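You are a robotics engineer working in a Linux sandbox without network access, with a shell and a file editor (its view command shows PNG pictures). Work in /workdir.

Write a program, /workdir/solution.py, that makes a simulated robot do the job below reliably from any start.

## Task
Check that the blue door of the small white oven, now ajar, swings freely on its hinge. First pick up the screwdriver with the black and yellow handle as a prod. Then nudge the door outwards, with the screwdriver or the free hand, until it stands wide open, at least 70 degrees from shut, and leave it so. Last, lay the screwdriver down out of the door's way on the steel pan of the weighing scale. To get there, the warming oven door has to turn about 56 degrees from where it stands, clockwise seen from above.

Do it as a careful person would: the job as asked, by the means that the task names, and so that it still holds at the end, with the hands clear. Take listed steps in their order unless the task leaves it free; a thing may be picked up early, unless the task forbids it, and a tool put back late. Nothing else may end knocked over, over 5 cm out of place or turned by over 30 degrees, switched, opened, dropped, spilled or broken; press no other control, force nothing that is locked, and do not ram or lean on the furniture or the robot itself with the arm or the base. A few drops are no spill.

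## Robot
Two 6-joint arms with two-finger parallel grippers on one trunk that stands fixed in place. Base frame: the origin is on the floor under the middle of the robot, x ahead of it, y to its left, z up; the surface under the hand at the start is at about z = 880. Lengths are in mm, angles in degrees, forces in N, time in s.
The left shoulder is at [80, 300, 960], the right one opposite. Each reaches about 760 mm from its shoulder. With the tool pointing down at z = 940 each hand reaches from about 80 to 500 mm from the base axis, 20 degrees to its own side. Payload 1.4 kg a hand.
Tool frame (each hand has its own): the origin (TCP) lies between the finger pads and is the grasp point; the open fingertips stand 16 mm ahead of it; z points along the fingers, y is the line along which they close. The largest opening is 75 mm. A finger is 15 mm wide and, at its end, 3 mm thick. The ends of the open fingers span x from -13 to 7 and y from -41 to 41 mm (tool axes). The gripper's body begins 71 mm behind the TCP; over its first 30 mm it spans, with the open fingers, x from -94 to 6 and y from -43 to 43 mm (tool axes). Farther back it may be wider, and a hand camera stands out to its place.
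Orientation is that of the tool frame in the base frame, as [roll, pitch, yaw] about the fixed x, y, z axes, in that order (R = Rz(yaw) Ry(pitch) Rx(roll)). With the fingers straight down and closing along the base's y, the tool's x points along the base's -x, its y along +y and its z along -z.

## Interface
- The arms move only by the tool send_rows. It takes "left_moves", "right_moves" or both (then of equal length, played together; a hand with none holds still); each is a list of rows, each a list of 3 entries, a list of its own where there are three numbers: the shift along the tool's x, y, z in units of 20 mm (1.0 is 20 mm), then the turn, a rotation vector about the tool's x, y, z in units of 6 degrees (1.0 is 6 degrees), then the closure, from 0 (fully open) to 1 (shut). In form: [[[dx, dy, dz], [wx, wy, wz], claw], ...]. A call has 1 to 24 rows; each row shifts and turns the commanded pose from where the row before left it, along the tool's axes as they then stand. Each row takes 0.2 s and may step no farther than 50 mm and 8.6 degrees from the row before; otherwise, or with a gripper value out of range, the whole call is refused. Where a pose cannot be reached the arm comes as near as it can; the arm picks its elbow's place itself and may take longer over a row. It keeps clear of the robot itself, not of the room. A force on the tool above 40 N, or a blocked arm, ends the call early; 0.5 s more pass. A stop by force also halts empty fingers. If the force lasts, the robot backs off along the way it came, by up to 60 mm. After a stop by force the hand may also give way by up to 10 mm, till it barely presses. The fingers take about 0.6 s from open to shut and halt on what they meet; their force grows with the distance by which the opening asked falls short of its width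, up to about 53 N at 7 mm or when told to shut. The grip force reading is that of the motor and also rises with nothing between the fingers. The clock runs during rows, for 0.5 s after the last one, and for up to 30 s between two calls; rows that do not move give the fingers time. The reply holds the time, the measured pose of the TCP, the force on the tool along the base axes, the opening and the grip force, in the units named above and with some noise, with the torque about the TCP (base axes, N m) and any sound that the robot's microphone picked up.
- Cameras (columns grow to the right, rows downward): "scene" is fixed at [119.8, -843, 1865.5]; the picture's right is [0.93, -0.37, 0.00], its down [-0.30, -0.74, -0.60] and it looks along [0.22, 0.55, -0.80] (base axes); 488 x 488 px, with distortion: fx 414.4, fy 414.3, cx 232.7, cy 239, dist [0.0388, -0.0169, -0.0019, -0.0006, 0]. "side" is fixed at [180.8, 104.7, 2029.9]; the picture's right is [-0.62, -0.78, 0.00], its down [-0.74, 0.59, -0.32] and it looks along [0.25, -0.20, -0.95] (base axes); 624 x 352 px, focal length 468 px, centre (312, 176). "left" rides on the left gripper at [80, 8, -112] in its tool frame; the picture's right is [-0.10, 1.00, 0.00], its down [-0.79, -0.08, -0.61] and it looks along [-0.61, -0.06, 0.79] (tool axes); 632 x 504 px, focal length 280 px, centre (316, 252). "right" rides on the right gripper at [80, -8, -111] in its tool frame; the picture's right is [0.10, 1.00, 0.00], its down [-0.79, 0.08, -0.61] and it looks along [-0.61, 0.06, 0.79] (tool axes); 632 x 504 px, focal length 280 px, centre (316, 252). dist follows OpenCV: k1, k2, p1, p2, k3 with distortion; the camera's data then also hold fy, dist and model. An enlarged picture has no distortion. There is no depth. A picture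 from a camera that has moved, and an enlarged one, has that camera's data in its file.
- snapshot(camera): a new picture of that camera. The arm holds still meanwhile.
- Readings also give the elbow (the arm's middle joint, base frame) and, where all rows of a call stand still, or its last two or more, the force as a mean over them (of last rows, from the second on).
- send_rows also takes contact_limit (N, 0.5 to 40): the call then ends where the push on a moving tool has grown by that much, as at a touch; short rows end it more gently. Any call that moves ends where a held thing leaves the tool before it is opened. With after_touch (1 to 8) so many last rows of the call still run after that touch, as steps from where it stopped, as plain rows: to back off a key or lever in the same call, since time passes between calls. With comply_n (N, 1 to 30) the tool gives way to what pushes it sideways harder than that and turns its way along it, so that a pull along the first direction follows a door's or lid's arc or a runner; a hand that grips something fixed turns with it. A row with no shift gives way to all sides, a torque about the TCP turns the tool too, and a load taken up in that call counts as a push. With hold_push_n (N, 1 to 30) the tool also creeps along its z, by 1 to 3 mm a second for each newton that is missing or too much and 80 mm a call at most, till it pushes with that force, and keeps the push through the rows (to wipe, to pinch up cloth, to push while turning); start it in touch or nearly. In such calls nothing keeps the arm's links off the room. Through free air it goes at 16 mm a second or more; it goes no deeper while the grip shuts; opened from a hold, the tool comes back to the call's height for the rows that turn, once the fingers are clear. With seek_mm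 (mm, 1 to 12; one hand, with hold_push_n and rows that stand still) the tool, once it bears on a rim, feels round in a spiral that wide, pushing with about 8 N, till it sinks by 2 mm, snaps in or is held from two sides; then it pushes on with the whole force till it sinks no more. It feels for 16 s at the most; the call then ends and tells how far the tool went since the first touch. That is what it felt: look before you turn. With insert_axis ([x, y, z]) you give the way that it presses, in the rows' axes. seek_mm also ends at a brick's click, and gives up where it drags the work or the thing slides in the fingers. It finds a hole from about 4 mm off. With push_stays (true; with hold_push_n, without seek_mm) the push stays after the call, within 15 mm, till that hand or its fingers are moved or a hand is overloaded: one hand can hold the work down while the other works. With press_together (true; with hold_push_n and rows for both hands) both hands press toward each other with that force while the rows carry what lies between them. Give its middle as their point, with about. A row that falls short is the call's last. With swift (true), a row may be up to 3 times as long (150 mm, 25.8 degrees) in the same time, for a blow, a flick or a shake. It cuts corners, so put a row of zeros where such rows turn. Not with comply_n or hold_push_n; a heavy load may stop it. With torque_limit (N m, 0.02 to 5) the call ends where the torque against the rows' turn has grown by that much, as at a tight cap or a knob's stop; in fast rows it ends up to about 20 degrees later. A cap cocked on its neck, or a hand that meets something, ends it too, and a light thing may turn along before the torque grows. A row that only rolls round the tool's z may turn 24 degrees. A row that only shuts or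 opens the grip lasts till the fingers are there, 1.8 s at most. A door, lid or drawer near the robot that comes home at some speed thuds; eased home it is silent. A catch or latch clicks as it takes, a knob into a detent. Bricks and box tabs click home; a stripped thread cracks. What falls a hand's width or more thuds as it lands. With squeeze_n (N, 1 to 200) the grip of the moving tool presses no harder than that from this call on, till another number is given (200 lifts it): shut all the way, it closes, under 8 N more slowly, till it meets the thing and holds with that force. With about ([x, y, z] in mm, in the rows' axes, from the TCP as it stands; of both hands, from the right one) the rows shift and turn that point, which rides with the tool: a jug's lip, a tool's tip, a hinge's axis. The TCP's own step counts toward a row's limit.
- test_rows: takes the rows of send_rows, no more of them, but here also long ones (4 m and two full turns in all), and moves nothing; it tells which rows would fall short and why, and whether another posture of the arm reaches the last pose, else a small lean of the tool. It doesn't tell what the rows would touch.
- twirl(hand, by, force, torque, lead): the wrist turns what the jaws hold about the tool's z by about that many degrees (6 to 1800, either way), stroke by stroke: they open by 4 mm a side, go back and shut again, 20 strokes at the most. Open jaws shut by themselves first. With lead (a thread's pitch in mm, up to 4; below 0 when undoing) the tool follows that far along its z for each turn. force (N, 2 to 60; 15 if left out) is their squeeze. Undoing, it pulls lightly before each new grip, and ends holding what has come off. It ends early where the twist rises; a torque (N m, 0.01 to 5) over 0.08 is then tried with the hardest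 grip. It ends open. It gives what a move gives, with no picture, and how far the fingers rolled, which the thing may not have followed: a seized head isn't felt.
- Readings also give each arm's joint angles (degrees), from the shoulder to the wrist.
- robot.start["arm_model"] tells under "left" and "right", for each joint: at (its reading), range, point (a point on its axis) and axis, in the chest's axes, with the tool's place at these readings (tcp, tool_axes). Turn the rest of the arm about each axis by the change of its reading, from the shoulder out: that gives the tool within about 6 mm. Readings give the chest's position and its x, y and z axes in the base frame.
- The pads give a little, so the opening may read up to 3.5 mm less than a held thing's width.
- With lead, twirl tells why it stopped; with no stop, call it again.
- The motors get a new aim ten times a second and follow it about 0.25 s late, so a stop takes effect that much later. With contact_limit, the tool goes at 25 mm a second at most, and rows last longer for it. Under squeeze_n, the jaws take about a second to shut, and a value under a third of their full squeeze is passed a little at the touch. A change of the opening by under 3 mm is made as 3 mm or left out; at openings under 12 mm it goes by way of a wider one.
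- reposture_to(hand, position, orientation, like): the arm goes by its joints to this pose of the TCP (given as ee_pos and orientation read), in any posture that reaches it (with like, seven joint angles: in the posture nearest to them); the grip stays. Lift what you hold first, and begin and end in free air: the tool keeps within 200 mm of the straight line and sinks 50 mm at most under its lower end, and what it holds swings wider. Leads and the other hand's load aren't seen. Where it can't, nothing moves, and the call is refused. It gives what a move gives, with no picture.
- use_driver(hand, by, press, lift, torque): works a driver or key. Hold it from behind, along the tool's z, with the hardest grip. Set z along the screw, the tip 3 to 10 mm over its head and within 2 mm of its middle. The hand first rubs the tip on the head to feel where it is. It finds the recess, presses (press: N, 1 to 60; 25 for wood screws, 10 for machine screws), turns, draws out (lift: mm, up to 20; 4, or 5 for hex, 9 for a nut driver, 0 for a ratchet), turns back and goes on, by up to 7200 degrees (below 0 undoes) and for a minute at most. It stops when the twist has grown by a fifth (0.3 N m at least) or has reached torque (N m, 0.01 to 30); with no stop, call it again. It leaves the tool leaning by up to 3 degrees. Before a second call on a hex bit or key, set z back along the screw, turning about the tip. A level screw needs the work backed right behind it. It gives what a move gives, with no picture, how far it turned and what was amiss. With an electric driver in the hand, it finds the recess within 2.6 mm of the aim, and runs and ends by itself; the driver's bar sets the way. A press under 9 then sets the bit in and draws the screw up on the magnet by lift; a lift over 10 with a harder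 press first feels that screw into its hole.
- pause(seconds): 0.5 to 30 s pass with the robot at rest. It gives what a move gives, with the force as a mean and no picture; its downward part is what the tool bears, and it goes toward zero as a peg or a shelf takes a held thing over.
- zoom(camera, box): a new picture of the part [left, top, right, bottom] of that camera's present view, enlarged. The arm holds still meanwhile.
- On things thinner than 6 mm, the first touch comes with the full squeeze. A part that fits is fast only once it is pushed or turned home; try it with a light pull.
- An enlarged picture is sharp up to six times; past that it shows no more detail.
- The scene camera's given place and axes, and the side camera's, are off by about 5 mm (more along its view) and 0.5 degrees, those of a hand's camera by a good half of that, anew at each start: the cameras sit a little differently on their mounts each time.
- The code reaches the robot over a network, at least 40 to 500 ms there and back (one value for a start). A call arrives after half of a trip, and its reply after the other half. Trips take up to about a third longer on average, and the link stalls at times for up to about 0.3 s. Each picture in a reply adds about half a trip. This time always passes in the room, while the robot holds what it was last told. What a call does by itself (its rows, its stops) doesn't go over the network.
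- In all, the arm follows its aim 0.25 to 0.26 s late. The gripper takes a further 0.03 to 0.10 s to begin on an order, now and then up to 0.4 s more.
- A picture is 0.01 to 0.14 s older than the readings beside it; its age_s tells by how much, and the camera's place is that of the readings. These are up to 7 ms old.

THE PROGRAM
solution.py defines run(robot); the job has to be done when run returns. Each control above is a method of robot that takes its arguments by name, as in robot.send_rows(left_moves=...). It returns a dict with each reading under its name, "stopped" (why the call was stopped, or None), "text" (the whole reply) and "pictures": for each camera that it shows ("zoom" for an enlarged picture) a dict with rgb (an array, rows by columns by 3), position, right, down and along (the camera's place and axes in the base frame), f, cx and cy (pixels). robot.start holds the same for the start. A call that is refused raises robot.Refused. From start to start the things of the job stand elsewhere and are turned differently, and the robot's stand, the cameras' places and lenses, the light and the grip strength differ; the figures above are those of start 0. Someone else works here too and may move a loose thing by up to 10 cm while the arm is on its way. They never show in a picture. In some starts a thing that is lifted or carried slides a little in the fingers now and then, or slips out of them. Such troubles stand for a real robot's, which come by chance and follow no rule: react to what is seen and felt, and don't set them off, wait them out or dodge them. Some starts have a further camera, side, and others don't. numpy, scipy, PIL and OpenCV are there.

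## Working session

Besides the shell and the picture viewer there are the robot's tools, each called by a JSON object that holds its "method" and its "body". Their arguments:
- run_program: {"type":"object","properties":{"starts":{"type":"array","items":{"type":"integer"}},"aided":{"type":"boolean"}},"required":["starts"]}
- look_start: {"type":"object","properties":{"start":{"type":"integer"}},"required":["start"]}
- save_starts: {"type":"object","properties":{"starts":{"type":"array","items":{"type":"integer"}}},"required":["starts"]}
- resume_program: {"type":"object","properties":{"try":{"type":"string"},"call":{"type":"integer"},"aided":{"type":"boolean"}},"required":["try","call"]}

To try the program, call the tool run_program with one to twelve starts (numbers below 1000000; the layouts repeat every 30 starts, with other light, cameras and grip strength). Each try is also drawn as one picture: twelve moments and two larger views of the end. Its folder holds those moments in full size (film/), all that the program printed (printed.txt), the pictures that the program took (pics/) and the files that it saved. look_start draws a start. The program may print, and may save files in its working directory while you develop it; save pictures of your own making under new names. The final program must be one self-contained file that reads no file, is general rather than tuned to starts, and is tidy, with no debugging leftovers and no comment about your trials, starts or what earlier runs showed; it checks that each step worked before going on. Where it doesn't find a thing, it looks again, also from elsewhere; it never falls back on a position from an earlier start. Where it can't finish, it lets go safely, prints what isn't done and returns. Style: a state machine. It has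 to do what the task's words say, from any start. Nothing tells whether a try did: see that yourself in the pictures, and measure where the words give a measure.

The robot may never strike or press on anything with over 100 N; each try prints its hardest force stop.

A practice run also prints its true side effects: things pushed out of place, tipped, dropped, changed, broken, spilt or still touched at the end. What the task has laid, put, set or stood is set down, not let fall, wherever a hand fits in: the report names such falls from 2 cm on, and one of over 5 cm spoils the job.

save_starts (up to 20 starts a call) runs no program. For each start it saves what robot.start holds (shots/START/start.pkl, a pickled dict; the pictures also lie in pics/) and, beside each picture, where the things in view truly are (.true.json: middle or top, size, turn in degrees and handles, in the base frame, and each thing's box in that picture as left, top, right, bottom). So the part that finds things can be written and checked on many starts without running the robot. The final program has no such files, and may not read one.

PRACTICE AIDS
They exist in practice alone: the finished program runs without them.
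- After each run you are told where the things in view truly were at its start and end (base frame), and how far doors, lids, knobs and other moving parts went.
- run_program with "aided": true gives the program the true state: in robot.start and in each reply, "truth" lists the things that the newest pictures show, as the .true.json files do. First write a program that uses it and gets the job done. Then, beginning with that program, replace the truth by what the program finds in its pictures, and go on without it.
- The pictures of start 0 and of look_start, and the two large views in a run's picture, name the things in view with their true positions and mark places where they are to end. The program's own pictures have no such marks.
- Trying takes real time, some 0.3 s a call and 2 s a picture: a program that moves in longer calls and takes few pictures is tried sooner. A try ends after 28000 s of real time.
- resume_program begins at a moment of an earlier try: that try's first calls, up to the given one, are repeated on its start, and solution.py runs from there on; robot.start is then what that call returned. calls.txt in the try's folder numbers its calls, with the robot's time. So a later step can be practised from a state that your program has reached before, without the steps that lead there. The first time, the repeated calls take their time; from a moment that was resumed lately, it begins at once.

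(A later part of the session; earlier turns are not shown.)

View /workdir/runs/041_start1065/film.png

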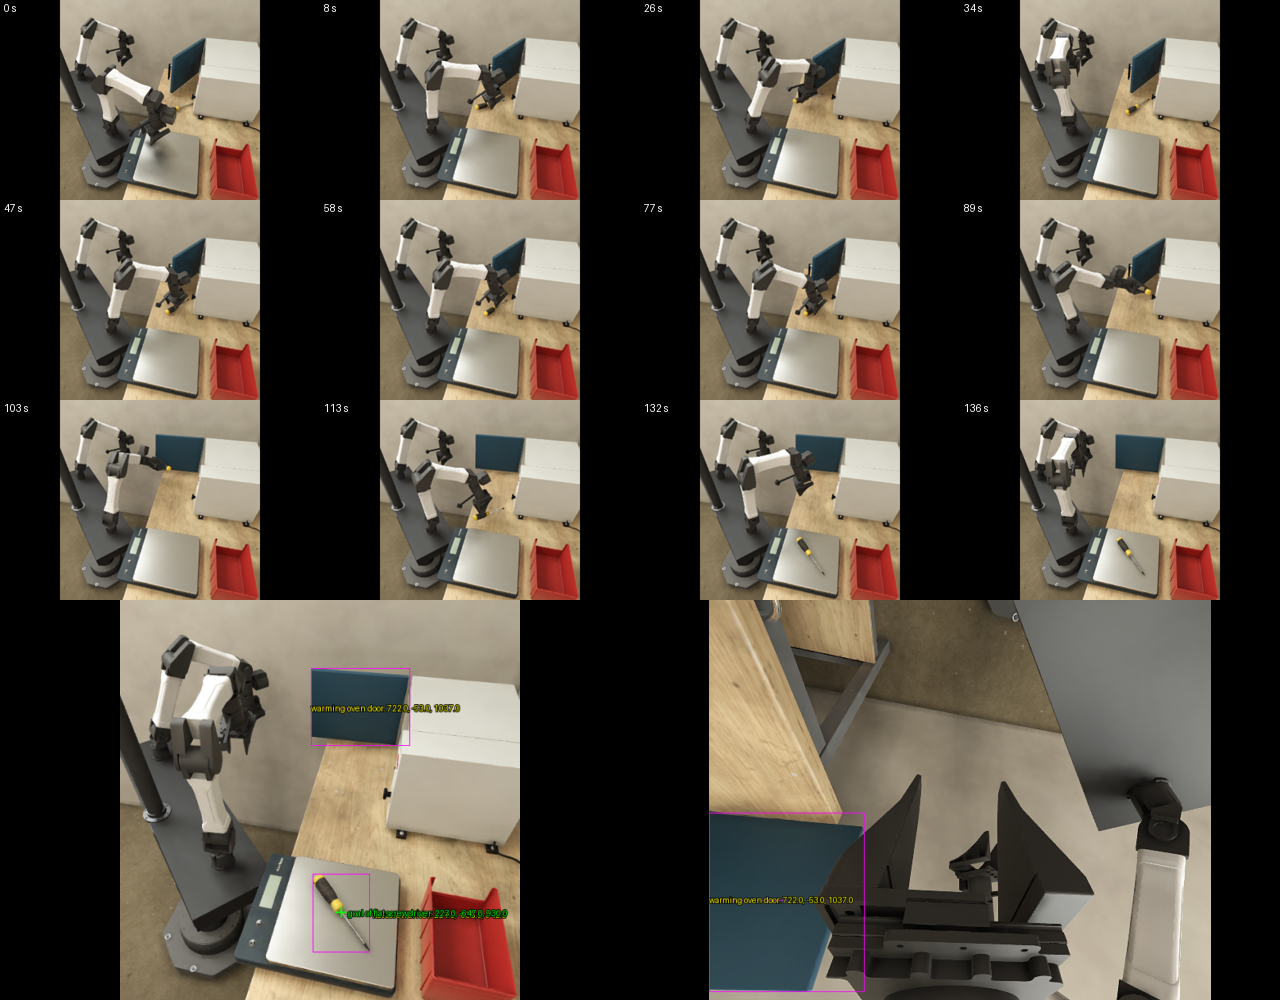

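View /workdir/runs/041_start1071/film.png

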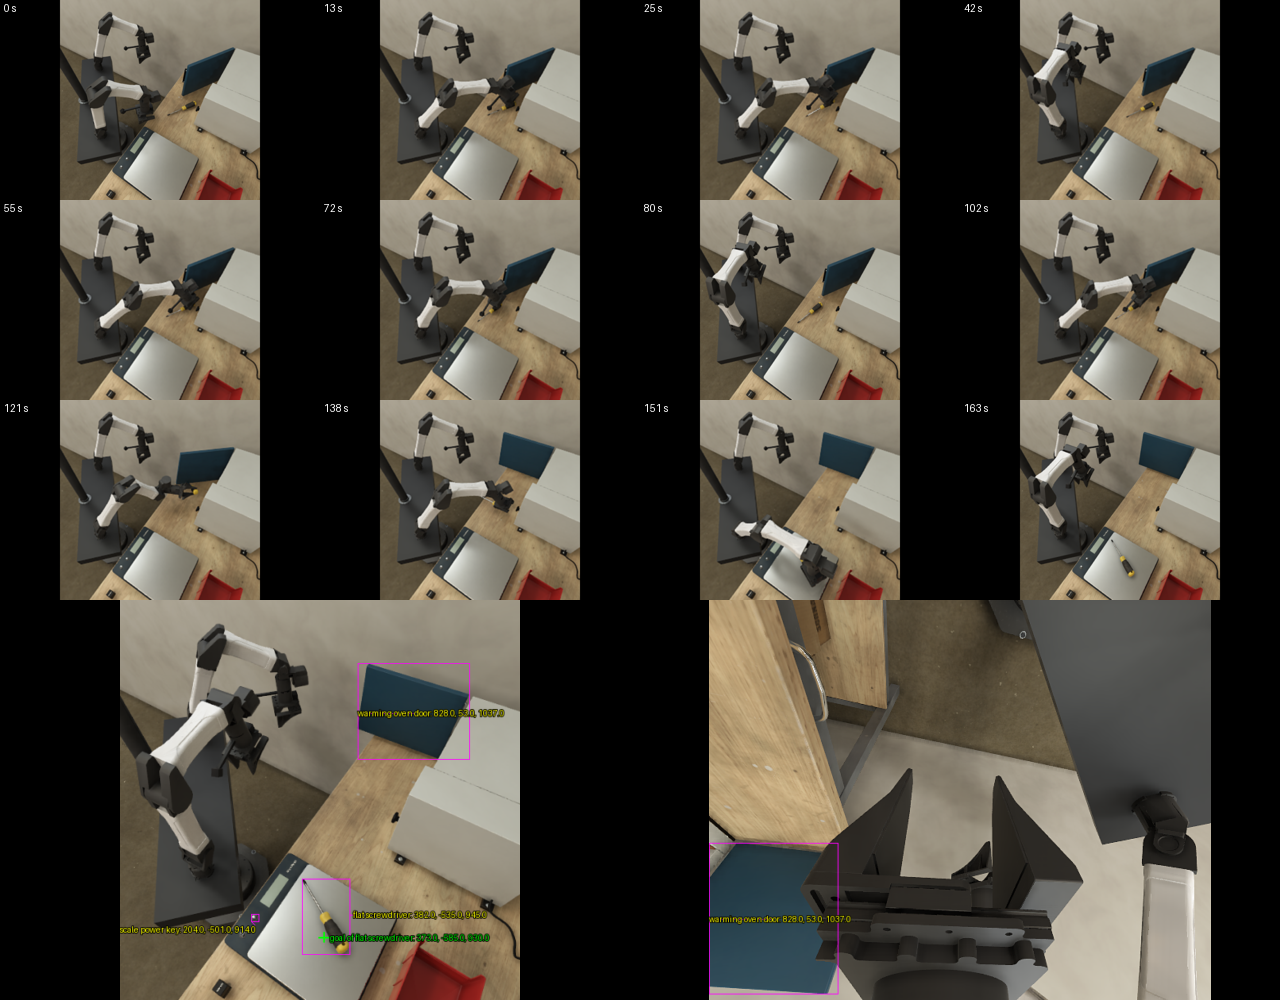

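{"method": "run_program", "body": {"starts": [1072,1073,1074,1075,1076,1077,1078,1079,1080,1081]}}

```text
start 1072: the program ran to its end; ended at 142 s after 69 calls; force stops 0; side effects: none; picture: runs/042_start1072/film.png
truly, at the start (base frame, mm): flat screwdriver middle [581.0, -392.0, 895.0], turned 33.0 degrees; warming oven door middle [718.0, -176.0, 1037.0], turned to 30.0 degrees (shut 0.0, open 100.0); parts scale pan top [362.0, -677.0, 930.0], turned 135.0 degrees; scale power key middle [192.0, -593.0, 914.0], slid to -0.0 (shut 0.0, open 2.0); scale tare key middle [157.0, -628.0, 914.0], slid to -0.0 (shut 0.0, open 2.0); parts scale middle [337.0, -653.0, 905.0], turned 135.0 degrees; skirted relay middle [35.0, -714.0, 903.0], turned 135.0 degrees; skirted relay middle [-14.0, -764.0, 903.0], turned 135.0 degrees; relay tester middle [95.0, -873.0, 911.0], turned 135.0 degrees; skirted relay middle [-64.0, -813.0, 903.0], turned 135.0 degrees; warming oven dial middle [587.0, -396.0, 985.0], turned to 0.0 degrees (shut 0.0, open 135.0)
truly, at the end (base frame, mm): flat screwdriver middle [349.0, -672.0, 945.0], turned 65.0 degrees; warming oven door middle [755.0, -20.0, 1037.0], turned to 86.2 degrees (shut 0.0, open 100.0); parts scale pan top [362.0, -677.0, 930.0], turned 135.0 degrees
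truly, parts that move: warming oven door turns from 0 (shut) to 100 (open) degrees: 30 at the start, 30 to 86.2 on the way, 86.2 at the end; scale power key slides from 0 (shut) to 2 (open) mm: -0 at the start, -0 to -0 on the way, -0 at the end; scale tare key slides from 0 (shut) to 2 (open) mm: -0 at the start, -0 to -0 on the way, -0 at the end; warming oven dial turns from 0 (shut) to 135 (open) degrees: 0 at the start, 0 to 0 on the way, 0 at the end; left checking bench drawer slides from 0 (shut) to 465 (open) mm: 0 at the start, 0 to 0 on the way, 0 at the end
State: survey
State: assess
State: choose
State: reach
State: aim
State: grasp
State: lift
State: check_grip
State: relay
State: withdraw
State: survey
State: assess
State: choose
State: reach
State: aim
State: grasp
State: lift
State: check_grip
State: line_up
State: push
State: check_door
State: check_grip
State: lay
State: withdraw
State: survey
State: assess
State: report
Done: the door stands 86 degrees from shut
Done: the screwdriver lies on the pan

start 1073: the program ran to its end; ended at 82 s after 43 calls; force stops 0; side effects: none; picture: runs/042_start1073/film.png
truly, at the start (base frame, mm): flat screwdriver middle [480.0, -306.0, 895.0], turned -35.0 degrees; warming oven door middle [718.0, -176.0, 1037.0], turned to 30.0 degrees (shut 0.0, open 100.0); parts scale pan top [362.0, -677.0, 930.0], turned 135.0 degrees; scale power key middle [192.0, -593.0, 914.0], slid to -0.0 (shut 0.0, open 2.0); scale tare key middle [157.0, -628.0, 914.0], slid to -0.0 (shut 0.0, open 2.0); parts scale middle [337.0, -653.0, 905.0], turned 135.0 degrees; skirted relay middle [35.0, -714.0, 903.0], turned 135.0 degrees; skirted relay middle [-14.0, -764.0, 903.0], turned 135.0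 degrees; relay tester middle [95.0, -873.0, 911.0], turned 135.0 degrees; middle checking bench drawer middle [83.0, -861.0, 757.0], slid to 0.0 (shut 0.0, open 465.0); warming oven dial middle [587.0, -396.0, 985.0], turned to 0.0 degrees (shut 0.0, open 135.0)
truly, at the end (base frame, mm): flat screwdriver middle [343.0, -670.0, 945.0], turned 64.0 degrees; warming oven door middle [753.0, -22.0, 1037.0], turned to 85.4 degrees (shut 0.0, open 100.0); parts scale pan top [362.0, -677.0, 930.0], turned 135.0 degrees
truly, parts that move: warming oven door turns from 0 (shut) to 100 (open) degrees: 30 at the start, 30 to 85.4 on the way, 85.4 at the end; scale power key slides from 0 (shut) to 2 (open) mm: -0 at the start, -0 to -0 on the way, -0 at the end; scale tare key slides from 0 (shut) to 2 (open) mm: -0 at the start, -0 to -0 on the way, -0 at the end; middle checking bench drawer slides from 0 (shut) to 465 (open) mm: 0 at the start, 0 to 0 on the way, 0 at the end; warming oven dial turns from 0 (shut) to 135 (open) degrees: 0 at the start, 0 to 0 on the way, 0 at the end; left checking bench drawer slides from 0 (shut) to 465 (open) mm: 0 at the start, 0 to 0 on the way, 0 at the end
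State: survey
State: assess
State: choose
State: reach
State: aim
State: choose
State: reach
State: aim
State: grasp
State: lift
State: check_grip
State: line_up
State: push
State: check_door
State: check_grip
State: lay
State: withdraw
State: survey
State: assess
State: report
Done: the door stands 85 degrees from shut
Done: the screwdriver lies on the pan

start 1074: the program ran to its end; ended at 164 s after 85 calls; force stops 0; side effects: none; picture: runs/042_start1074/film.png
truly, at the start (base frame, mm): flat screwdriver middle [405.0, -453.0, 895.0], turned 166.0 degrees; warming oven door middle [683.0, -212.0, 1037.0], turned to 30.0 degrees (shut 0.0, open 100.0); parts scale pan top [264.0, -689.0, 930.0], turned 135.0 degrees; scale power key middle [95.0, -604.0, 914.0], slid to -0.0 (shut 0.0, open 2.0); scale tare key middle [59.0, -639.0, 914.0], slid to -0.0 (shut 0.0, open 2.0); parts scale middle [240.0, -664.0, 905.0], turned 135.0 degrees; skirted relay middle [0.0, -750.0, 903.0], turned 135.0 degrees; skirted relay middle [-49.0, -799.0, 903.0], turned 135.0 degrees; relay tester middle [60.0, -909.0, 911.0], turned 135.0 degrees; warming oven dial middle [552.0, -432.0, 985.0], turned to 0.0 degrees (shut 0.0, open 135.0); skirted relay middle [-99.0, -849.0, 903.0], turned 135.0 degrees; left checking bench drawer middle [523.0, -421.0, 757.0], slid to 0.0 (shut 0.0, open 465.0)
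truly, at the end (base frame, mm): flat screwdriver middle [272.0, -680.0, 937.0], turned 15.0 degrees; warming oven door middle [721.0, -54.0, 1037.0], turned to 87.0 degrees (shut 0.0, open 100.0); parts scale pan top [264.0, -689.0, 930.0], turned 135.0 degrees
truly, parts that move: warming oven door turns from 0 (shut) to 100 (open) degrees: 30 at the start, 30 to 87 on the way, 87 at the end; scale power key slides from 0 (shut) to 2 (open) mm: -0 at the start, -0 to -0 on the way, -0 at the end; scale tare key slides from 0 (shut) to 2 (open) mm: -0 at the start, -0 to -0 on the way, -0 at the end; warming oven dial turns from 0 (shut) to 135 (open) degrees: 0 at the start, 0 to 0 on the way, 0 at the end; left checking bench drawer slides from 0 (shut) to 465 (open) mm: 0 at the start, 0 to 0 on the way, 0 at the end
State: survey
State: assess
State: choose
State: reach
State: aim
State: grasp
State: lift
State: check_grip
State: regrip
State: withdraw
State: survey
State: assess
State: choose
State: reach
State: aim
State: grasp
State: lift
State: check_grip
State: regrip
Setback: stopped in row 1 (right hand): the held thing left the tool; the commanded pose is now the measured one
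State: recover
State: withdraw
State: survey
State: assess
State: choose
State: reach
State: aim
State: grasp
State: lift
State: check_grip
State: line_up
State: push
State: check_door
State: check_grip
State: lay
State: withdraw
State: survey
State: assess
State: report
Done: the door stands 87 degrees from shut
Done: the screwdriver lies on the pan

start 1075: the program ran to its end; ended at 86 s after 40 calls; force stops 0; side effects: none; picture: runs/042_start1075/film.png
truly, at the start (base frame, mm): flat screwdriver middle [467.0, -364.0, 895.0], turned 70.0 degrees; warming oven door middle [718.0, -176.0, 1037.0], turned to 30.0 degrees (shut 0.0, open 100.0); parts scale pan top [281.0, -634.0, 930.0], turned 135.0 degrees; scale power key middle [111.0, -549.0, 914.0], slid to -0.0 (shut 0.0, open 2.0); scale tare key middle [76.0, -585.0, 914.0], slid to -0.0 (shut 0.0, open 2.0); parts scale middle [256.0, -610.0, 905.0], turned 135.0 degrees; skirted relay middle [35.0, -714.0, 903.0], turned 135.0 degrees; skirted relay middle [-14.0, -764.0, 903.0], turned 135.0 degrees; relay test key middle [53.0, -831.0, 930.0], slid to -0.0 (shut 0.0, open 2.0); relay tester middle [95.0, -873.0, 911.0], turned 135.0 degrees; skirted relay middle [-64.0, -813.0, 903.0], turned 135.0 degrees; warming oven dial middle [587.0, -396.0, 985.0], turned to 0.0 degrees (shut 0.0, open 135.0); middle checking bench drawer middle [83.0, -861.0, 757.0], slid to 0.0 (shut 0.0, open 465.0); red reject bin middle [461.0, -843.0, 942.0], turned 135.0 degrees
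truly, at the end (base frame, mm): flat screwdriver middle [248.0, -626.0, 945.0], turned -169.0 degrees; warming oven door middle [757.0, -18.0, 1037.0], turned to 87.4 degrees (shut 0.0, open 100.0); parts scale pan top [281.0, -634.0, 930.0], turned 135.0 degrees
truly, parts that move: warming oven door turns from 0 (shut) to 100 (open) degrees: 30 at the start, 30 to 87.4 on the way, 87.4 at the end; scale power key slides from 0 (shut) to 2 (open) mm: -0 at the start, -0 to -0 on the way, -0 at the end; scale tare key slides from 0 (shut) to 2 (open) mm: -0 at the start, -0 to -0 on the way, -0 at the end; relay test key slides from 0 (shut) to 2 (open) mm: -0 at the start, -0 to -0 on the way, -0 at the end; warming oven dial turns from 0 (shut) to 135 (open) degrees: 0 at the start, 0 to 0 on the way, 0 at the end; middle checking bench drawer slides from 0 (shut) to 465 (open) mm: 0 at the start, 0 to 0 on the way, 0 at the end; left checking bench drawer slides from 0 (shut) to 465 (open) mm: 0 at the start, 0 to 0 on the way, 0 at the end
State: survey
State: assess
State: choose
State: reach
State: aim
State: grasp
State: lift
State: check_grip
State: line_up
State: push
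State: check_door
State: check_grip
State: lay
State: withdraw
State: survey
State: assess
State: report
Done: the door stands 88 degrees from shut
Done: the screwdriver lies on the pan

start 1076: the program ran to its end; ended at 147 s after 78 calls; force stops 0; side effects: none; picture: runs/042_start1076/film.png
truly, at the start (base frame, mm): flat screwdriver middle [445.0, -407.0, 895.0], turned -29.0 degrees; warming oven door middle [647.0, -247.0, 1037.0], turned to 30.0 degrees (shut 0.0, open 100.0); parts scale pan top [228.0, -723.0, 930.0], turned 135.0 degrees; scale power key middle [58.0, -638.0, 914.0], slid to -0.0 (shut 0.0, open 2.0); parts scale middle [203.0, -698.0, 905.0], turned 135.0 degrees; scale tare key middle [23.0, -673.0, 914.0], slid to -0.0 (shut 0.0, open 2.0); skirted relay middle [-35.0, -785.0, 903.0], turned 135.0 degrees; warming oven dial middle [516.0, -467.0, 985.0], turned to 0.0 degrees (shut 0.0, open 135.0); skirted relay middle [-85.0, -834.0, 903.0], turned 135.0 degrees; left checking bench drawer middle [488.0, -457.0, 757.0], slid to 0.0 (shut 0.0, open 465.0); relay tester middle [25.0, -944.0, 911.0], turned 135.0 degrees
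truly, at the end (base frame, mm): flat screwdriver middle [236.0, -729.0, 945.0], turned -13.0 degrees; warming oven door middle [681.0, -95.0, 1037.0], turned to 84.5 degrees (shut 0.0, open 100.0); parts scale pan top [228.0, -723.0, 930.0], turned 135.0 degrees
truly, parts that move: warming oven door turns from 0 (shut) to 100 (open) degrees: 30 at the start, 30 to 84.5 on the way, 84.5 at the end; scale power key slides from 0 (shut) to 2 (open) mm: -0 at the start, -0 to -0 on the way, -0 at the end; scale tare key slides from 0 (shut) to 2 (open) mm: -0 at the start, -0 to -0 on the way, -0 at the end; warming oven dial turns from 0 (shut) to 135 (open) degrees: 0 at the start, 0 to 0 on the way, 0 at the end; left checking bench drawer slides from 0 (shut) to 465 (open) mm: 0 at the start, 0 to 0 on the way, 0 at the end; relay test key slides from 0 (shut) to 2 (open) mm: -0 at the start, -0 to -0 on the way, -0 at the end
State: survey
State: assess
State: choose
State: reach
State: aim
State: grasp
State: lift
State: check_grip
State: line_up
Setback: stopped in row 11 (right hand): the held thing left the tool; the commanded pose is now the measured one
State: recover
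State: withdraw
State: survey
State: assess
State: choose
State: reach
State: aim
State: grasp
State: lift
Setback: stopped in row 6 (right hand): the held thing left the tool; the commanded pose is now the measured one
State: recover
State: withdraw
State: survey
State: assess
State: choose
State: reach
State: aim
State: grasp
State: lift
State: check_grip
State: line_up
State: push
State: check_door
State: check_grip
State: lay
State: withdraw
State: survey
State: assess
State: report
Done: the door stands 84 degrees from shut
Done: the screwdriver lies on the pan

start 1077: the program ran to its end; ended at 77 s after 41 calls; force stops 0; side effects: none; picture: runs/042_start1077/film.png
truly, at the start (base frame, mm): flat screwdriver middle [571.0, -306.0, 895.0], turned -39.0 degrees; warming oven door middle [753.0, -141.0, 1037.0], turned to 30.0 degrees (shut 0.0, open 100.0); parts scale pan top [402.0, -637.0, 930.0], turned 135.0 degrees; scale power key middle [233.0, -552.0, 914.0], slid to -0.0 (shut 0.0, open 2.0); left checking bench drawer middle [594.0, -351.0, 757.0], slid to 0.0 (shut 0.0, open 465.0); warming oven dial middle [622.0, -361.0, 985.0], turned to 0.0 degrees (shut 0.0, open 135.0); scale tare key middle [197.0, -588.0, 914.0], slid to -0.0 (shut 0.0, open 2.0); parts scale middle [378.0, -612.0, 905.0], turned 135.0 degrees
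truly, at the end (base frame, mm): flat screwdriver middle [421.0, -629.0, 945.0], turned -1.0 degrees; warming oven door middle [793.0, 18.0, 1037.0], turned to 87.5 degrees (shut 0.0, open 100.0); parts scale pan top [402.0, -637.0, 930.0], turned 135.0 degrees
truly, parts that move: warming oven door turns from 0 (shut) to 100 (open) degrees: 30 at the start, 30 to 87.5 on the way, 87.5 at the end; scale power key slides from 0 (shut) to 2 (open) mm: -0 at the start, -0 to -0 on the way, -0 at the end; left checking bench drawer slides from 0 (shut) to 465 (open) mm: 0 at the start, 0 to 0 on the way, 0 at the end; warming oven dial turns from 0 (shut) to 135 (open) degrees: 0 at the start, 0 to 0 on the way, 0 at the end; scale tare key slides from 0 (shut) to 2 (open) mm: -0 at the start, -0 to -0 on the way, -0 at the end; middle checking bench drawer slides from 0 (shut) to 465 (open) mm: 0 at the start, 0 to 0 on the way, 0 at the end
State: survey
State: assess
State: choose
State: reach
State: aim
State: grasp
State: lift
State: check_grip
State: line_up
State: push
State: check_door
State: check_grip
State: lay
State: withdraw
State: survey
State: assess
State: report
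Done: the door stands 88 degrees from shut
Done: the screwdriver lies on the pan

start 1078: the program ran to its end; ended at 76 s after 39 calls; force stops 0; side effects: none; picture: runs/042_start1078/film.png
truly, at the start (base frame, mm): flat screwdriver middle [553.0, -383.0, 895.0], turned -132.0 degrees; warming oven door middle [789.0, -176.0, 1037.0], turned to 30.0 degrees (shut 0.0, open 100.0); parts scale pan top [349.0, -631.0, 930.0], turned 135.0 degrees; scale power key middle [179.0, -547.0, 914.0], slid to -0.0 (shut 0.0, open 2.0); scale tare key middle [144.0, -582.0, 914.0], slid to -0.0 (shut 0.0, open 2.0); parts scale middle [324.0, -607.0, 905.0], turned 135.0 degrees; skirted relay middle [106.0, -714.0, 903.0], turned 135.0 degrees; skirted relay middle [57.0, -764.0, 903.0], turned 135.0 degrees; relay test key middle [124.0, -831.0, 930.0], slid to -0.0 (shut 0.0, open 2.0); skirted relay middle [7.0, -813.0, 903.0], turned 135.0 degrees; relay tester middle [166.0, -873.0, 911.0], turned 135.0 degrees
truly, at the end (base frame, mm): flat screwdriver middle [337.0, -630.0, 945.0], turned 176.0 degrees; warming oven door middle [827.0, -19.0, 1037.0], turned to 87.0 degrees (shut 0.0, open 100.0); parts scale pan top [349.0, -631.0, 930.0], turned 135.0 degrees
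truly, parts that move: warming oven door turns from 0 (shut) to 100 (open) degrees: 30 at the start, 30 to 87 on the way, 87 at the end; scale power key slides from 0 (shut) to 2 (open) mm: -0 at the start, -0 to -0 on the way, -0 at the end; scale tare key slides from 0 (shut) to 2 (open) mm: -0 at the start, -0 to -0 on the way, -0 at the end; relay test key slides from 0 (shut) to 2 (open) mm: -0 at the start, -0 to -0 on the way, -0 at the end; warming oven dial turns from 0 (shut) to 135 (open) degrees: 0 at the start, 0 to 0 on the way, 0 at the end; left checking bench drawer slides from 0 (shut) to 465 (open) mm: 0 at the start, 0 to 0 on the way, 0 at the end; middle checking bench drawer slides from 0 (shut) to 465 (open) mm: 0 at the start, 0 to 0 on the way, 0 at the end
State: survey
State: assess
State: choose
State: reach
State: aim
State: grasp
State: lift
State: check_grip
State: line_up
State: push
State: check_door
State: check_grip
State: lay
State: withdraw
State: survey
State: assess
State: report
Done: the door stands 87 degrees from shut
Done: the screwdriver lies on the pan

start 1079: the program ran to its end; ended at 88 s after 41 calls; force stops 0; side effects: none; picture: runs/042_start1079/film.png
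truly, at the start (base frame, mm): flat screwdriver middle [463.0, -480.0, 895.0], turned -70.0 degrees; warming oven door middle [718.0, -176.0, 1037.0], turned to 30.0 degrees (shut 0.0, open 100.0); parts scale pan top [370.0, -723.0, 930.0], turned 135.0 degrees; scale power key middle [200.0, -639.0, 914.0], slid to -0.0 (shut 0.0, open 2.0); scale tare key middle [165.0, -674.0, 914.0], slid to -0.0 (shut 0.0, open 2.0); skirted relay middle [35.0, -714.0, 903.0], turned 135.0 degrees; parts scale middle [345.0, -699.0, 905.0], turned 135.0 degrees; skirted relay middle [-14.0, -764.0, 903.0], turned 135.0 degrees; relay test key middle [53.0, -831.0, 930.0], slid to -0.0 (shut 0.0, open 2.0); relay tester middle [95.0, -873.0, 911.0], turned 135.0 degrees; skirted relay middle [-64.0, -813.0, 903.0], turned 135.0 degrees; middle checking bench drawer middle [83.0, -861.0, 757.0], slid to 0.0 (shut 0.0, open 465.0); warming oven dial middle [587.0, -396.0, 985.0], turned to 0.0 degrees (shut 0.0, open 135.0)
truly, at the end (base frame, mm): flat screwdriver middle [335.0, -721.0, 945.0], turned -164.0 degrees; warming oven door middle [756.0, -19.0, 1037.0], turned to 86.7 degrees (shut 0.0, open 100.0); parts scale pan top [370.0, -723.0, 930.0], turned 135.0 degrees
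truly, parts that move: warming oven door turns from 0 (shut) to 100 (open) degrees: 30 at the start, 30 to 86.7 on the way, 86.7 at the end; scale power key slides from 0 (shut) to 2 (open) mm: -0 at the start, -0 to -0 on the way, -0 at the end; scale tare key slides from 0 (shut) to 2 (open) mm: -0 at the start, -0 to -0 on the way, -0 at the end; relay test key slides from 0 (shut) to 2 (open) mm: -0 at the start, -0 to -0 on the way, -0 at the end; middle checking bench drawer slides from 0 (shut) to 465 (open) mm: 0 at the start, 0 to 0 on the way, 0 at the end; warming oven dial turns from 0 (shut) to 135 (open) degrees: 0 at the start, 0 to 0 on the way, 0 at the end; left checking bench drawer slides from 0 (shut) to 465 (open) mm: 0 at the start, 0 to 0 on the way, 0 at the end
State: survey
State: assess
State: choose
State: reach
State: aim
State: grasp
State: lift
State: check_grip
State: line_up
State: push
State: check_door
State: check_grip
State: lay
State: withdraw
State: survey
State: assess
State: report
Done: the door stands 87 degrees from shut
Done: the screwdriver lies on the pan

start 1080: the program ran to its end; ended at 129 s after 60 calls; force stops 0; side effects: none; picture: runs/042_start1080/film.png
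truly, at the start (base frame, mm): flat screwdriver middle [469.0, -418.0, 895.0], turned -112.0 degrees; warming oven door middle [718.0, -176.0, 1037.0], turned to 30.0 degrees (shut 0.0, open 100.0); parts scale pan top [262.0, -616.0, 930.0], turned 135.0 degrees; scale power key middle [93.0, -531.0, 914.0], slid to -0.0 (shut 0.0, open 2.0); parts scale middle [238.0, -591.0, 905.0], turned 135.0 degrees; scale tare key middle [57.0, -567.0, 914.0], slid to -0.0 (shut 0.0, open 2.0); skirted relay middle [35.0, -714.0, 903.0], turned 135.0 degrees; skirted relay middle [-14.0, -764.0, 903.0], turned 135.0 degrees; relay tester middle [95.0, -873.0, 911.0], turned 135.0 degrees; skirted relay middle [-64.0, -813.0, 903.0], turned 135.0 degrees; red reject bin middle [443.0, -824.0, 942.0], turned 135.0 degrees; warming oven dial middle [587.0, -396.0, 985.0], turned to 0.0 degrees (shut 0.0, open 135.0)
truly, at the end (base frame, mm): flat screwdriver middle [273.0, -574.0, 945.0], turned 104.0 degrees; warming oven door middle [756.0, -19.0, 1037.0], turned to 87.0 degrees (shut 0.0, open 100.0); parts scale pan top [262.0, -616.0, 930.0], turned 135.0 degrees
truly, parts that move: warming oven door turns from 0 (shut) to 100 (open) degrees: 30 at the start, 30 to 87 on the way, 87 at the end; scale power key slides from 0 (shut) to 2 (open) mm: -0 at the start, -0 to -0 on the way, -0 at the end; scale tare key slides from 0 (shut) to 2 (open) mm: -0 at the start, -0 to -0 on the way, -0 at the end; warming oven dial turns from 0 (shut) to 135 (open) degrees: 0 at the start, 0 to 0 on the way, 0 at the end; left checking bench drawer slides from 0 (shut) to 465 (open) mm: 0 at the start, 0 to 0 on the way, 0 at the end
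State: survey
State: assess
State: choose
State: reach
State: aim
State: grasp
State: lift
State: check_grip
State: line_up
Setback: stopped in row 8 (right hand): the held thing left the tool; the commanded pose is now the measured one
State: recover
State: withdraw
State: survey
State: assess
State: choose
State: reach
State: aim
State: grasp
State: lift
State: check_grip
State: line_up
State: push
State: check_door
State: check_grip
State: lay
State: withdraw
State: survey
State: assess
State: report
Done: the door stands 87 degrees from shut
Done: the screwdriver lies on the pan

start 1081: the program ran to its end; ended at 86 s after 40 calls; force stops 0; side effects: none; picture: runs/042_start1081/film.png
truly, at the start (base frame, mm): flat screwdriver middle [511.0, -401.0, 895.0], turned -124.0 degrees; warming oven door middle [753.0, -141.0, 1037.0], turned to 30.0 degrees (shut 0.0, open 100.0); parts scale pan top [342.0, -625.0, 930.0], turned 135.0 degrees; scale power key middle [173.0, -540.0, 914.0], slid to -0.0 (shut 0.0, open 2.0); scale tare key middle [137.0, -576.0, 914.0], slid to -0.0 (shut 0.0, open 2.0); parts scale middle [317.0, -600.0, 905.0], turned 135.0 degrees; skirted relay middle [71.0, -679.0, 903.0], turned 135.0 degrees; skirted relay middle [21.0, -728.0, 903.0], turned 135.0 degrees; relay tester middle [131.0, -838.0, 911.0], turned 135.0 degrees
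truly, at the end (base frame, mm): flat screwdriver middle [331.0, -607.0, 945.0], turned 66.0 degrees; warming oven door middle [791.0, 16.0, 1037.0], turned to 86.9 degrees (shut 0.0, open 100.0); parts scale pan top [342.0, -625.0, 930.0], turned 135.0 degrees
truly, parts that move: warming oven door turns from 0 (shut) to 100 (open) degrees: 30 at the start, 30 to 86.9 on the way, 86.9 at the end; scale power key slides from 0 (shut) to 2 (open) mm: -0 at the start, -0 to -0 on the way, -0 at the end; scale tare key slides from 0 (shut) to 2 (open) mm: -0 at the start, -0 to -0 on the way, -0 at the end; warming oven dial turns from 0 (shut) to 135 (open) degrees: 0 at the start, 0 to 0 on the way, 0 at the end; left checking bench drawer slides from 0 (shut) to 465 (open) mm: 0 at the start, 0 to 0 on the way, 0 at the end
State: survey
State: assess
State: choose
State: reach
State: aim
State: grasp
State: lift
State: check_grip
State: line_up
State: push
State: check_door
State: check_grip
State: lay
State: withdraw
State: survey
State: assess
State: report
Done: the door stands 87 degrees from shut
Done: the screwdriver lies on the pan
```

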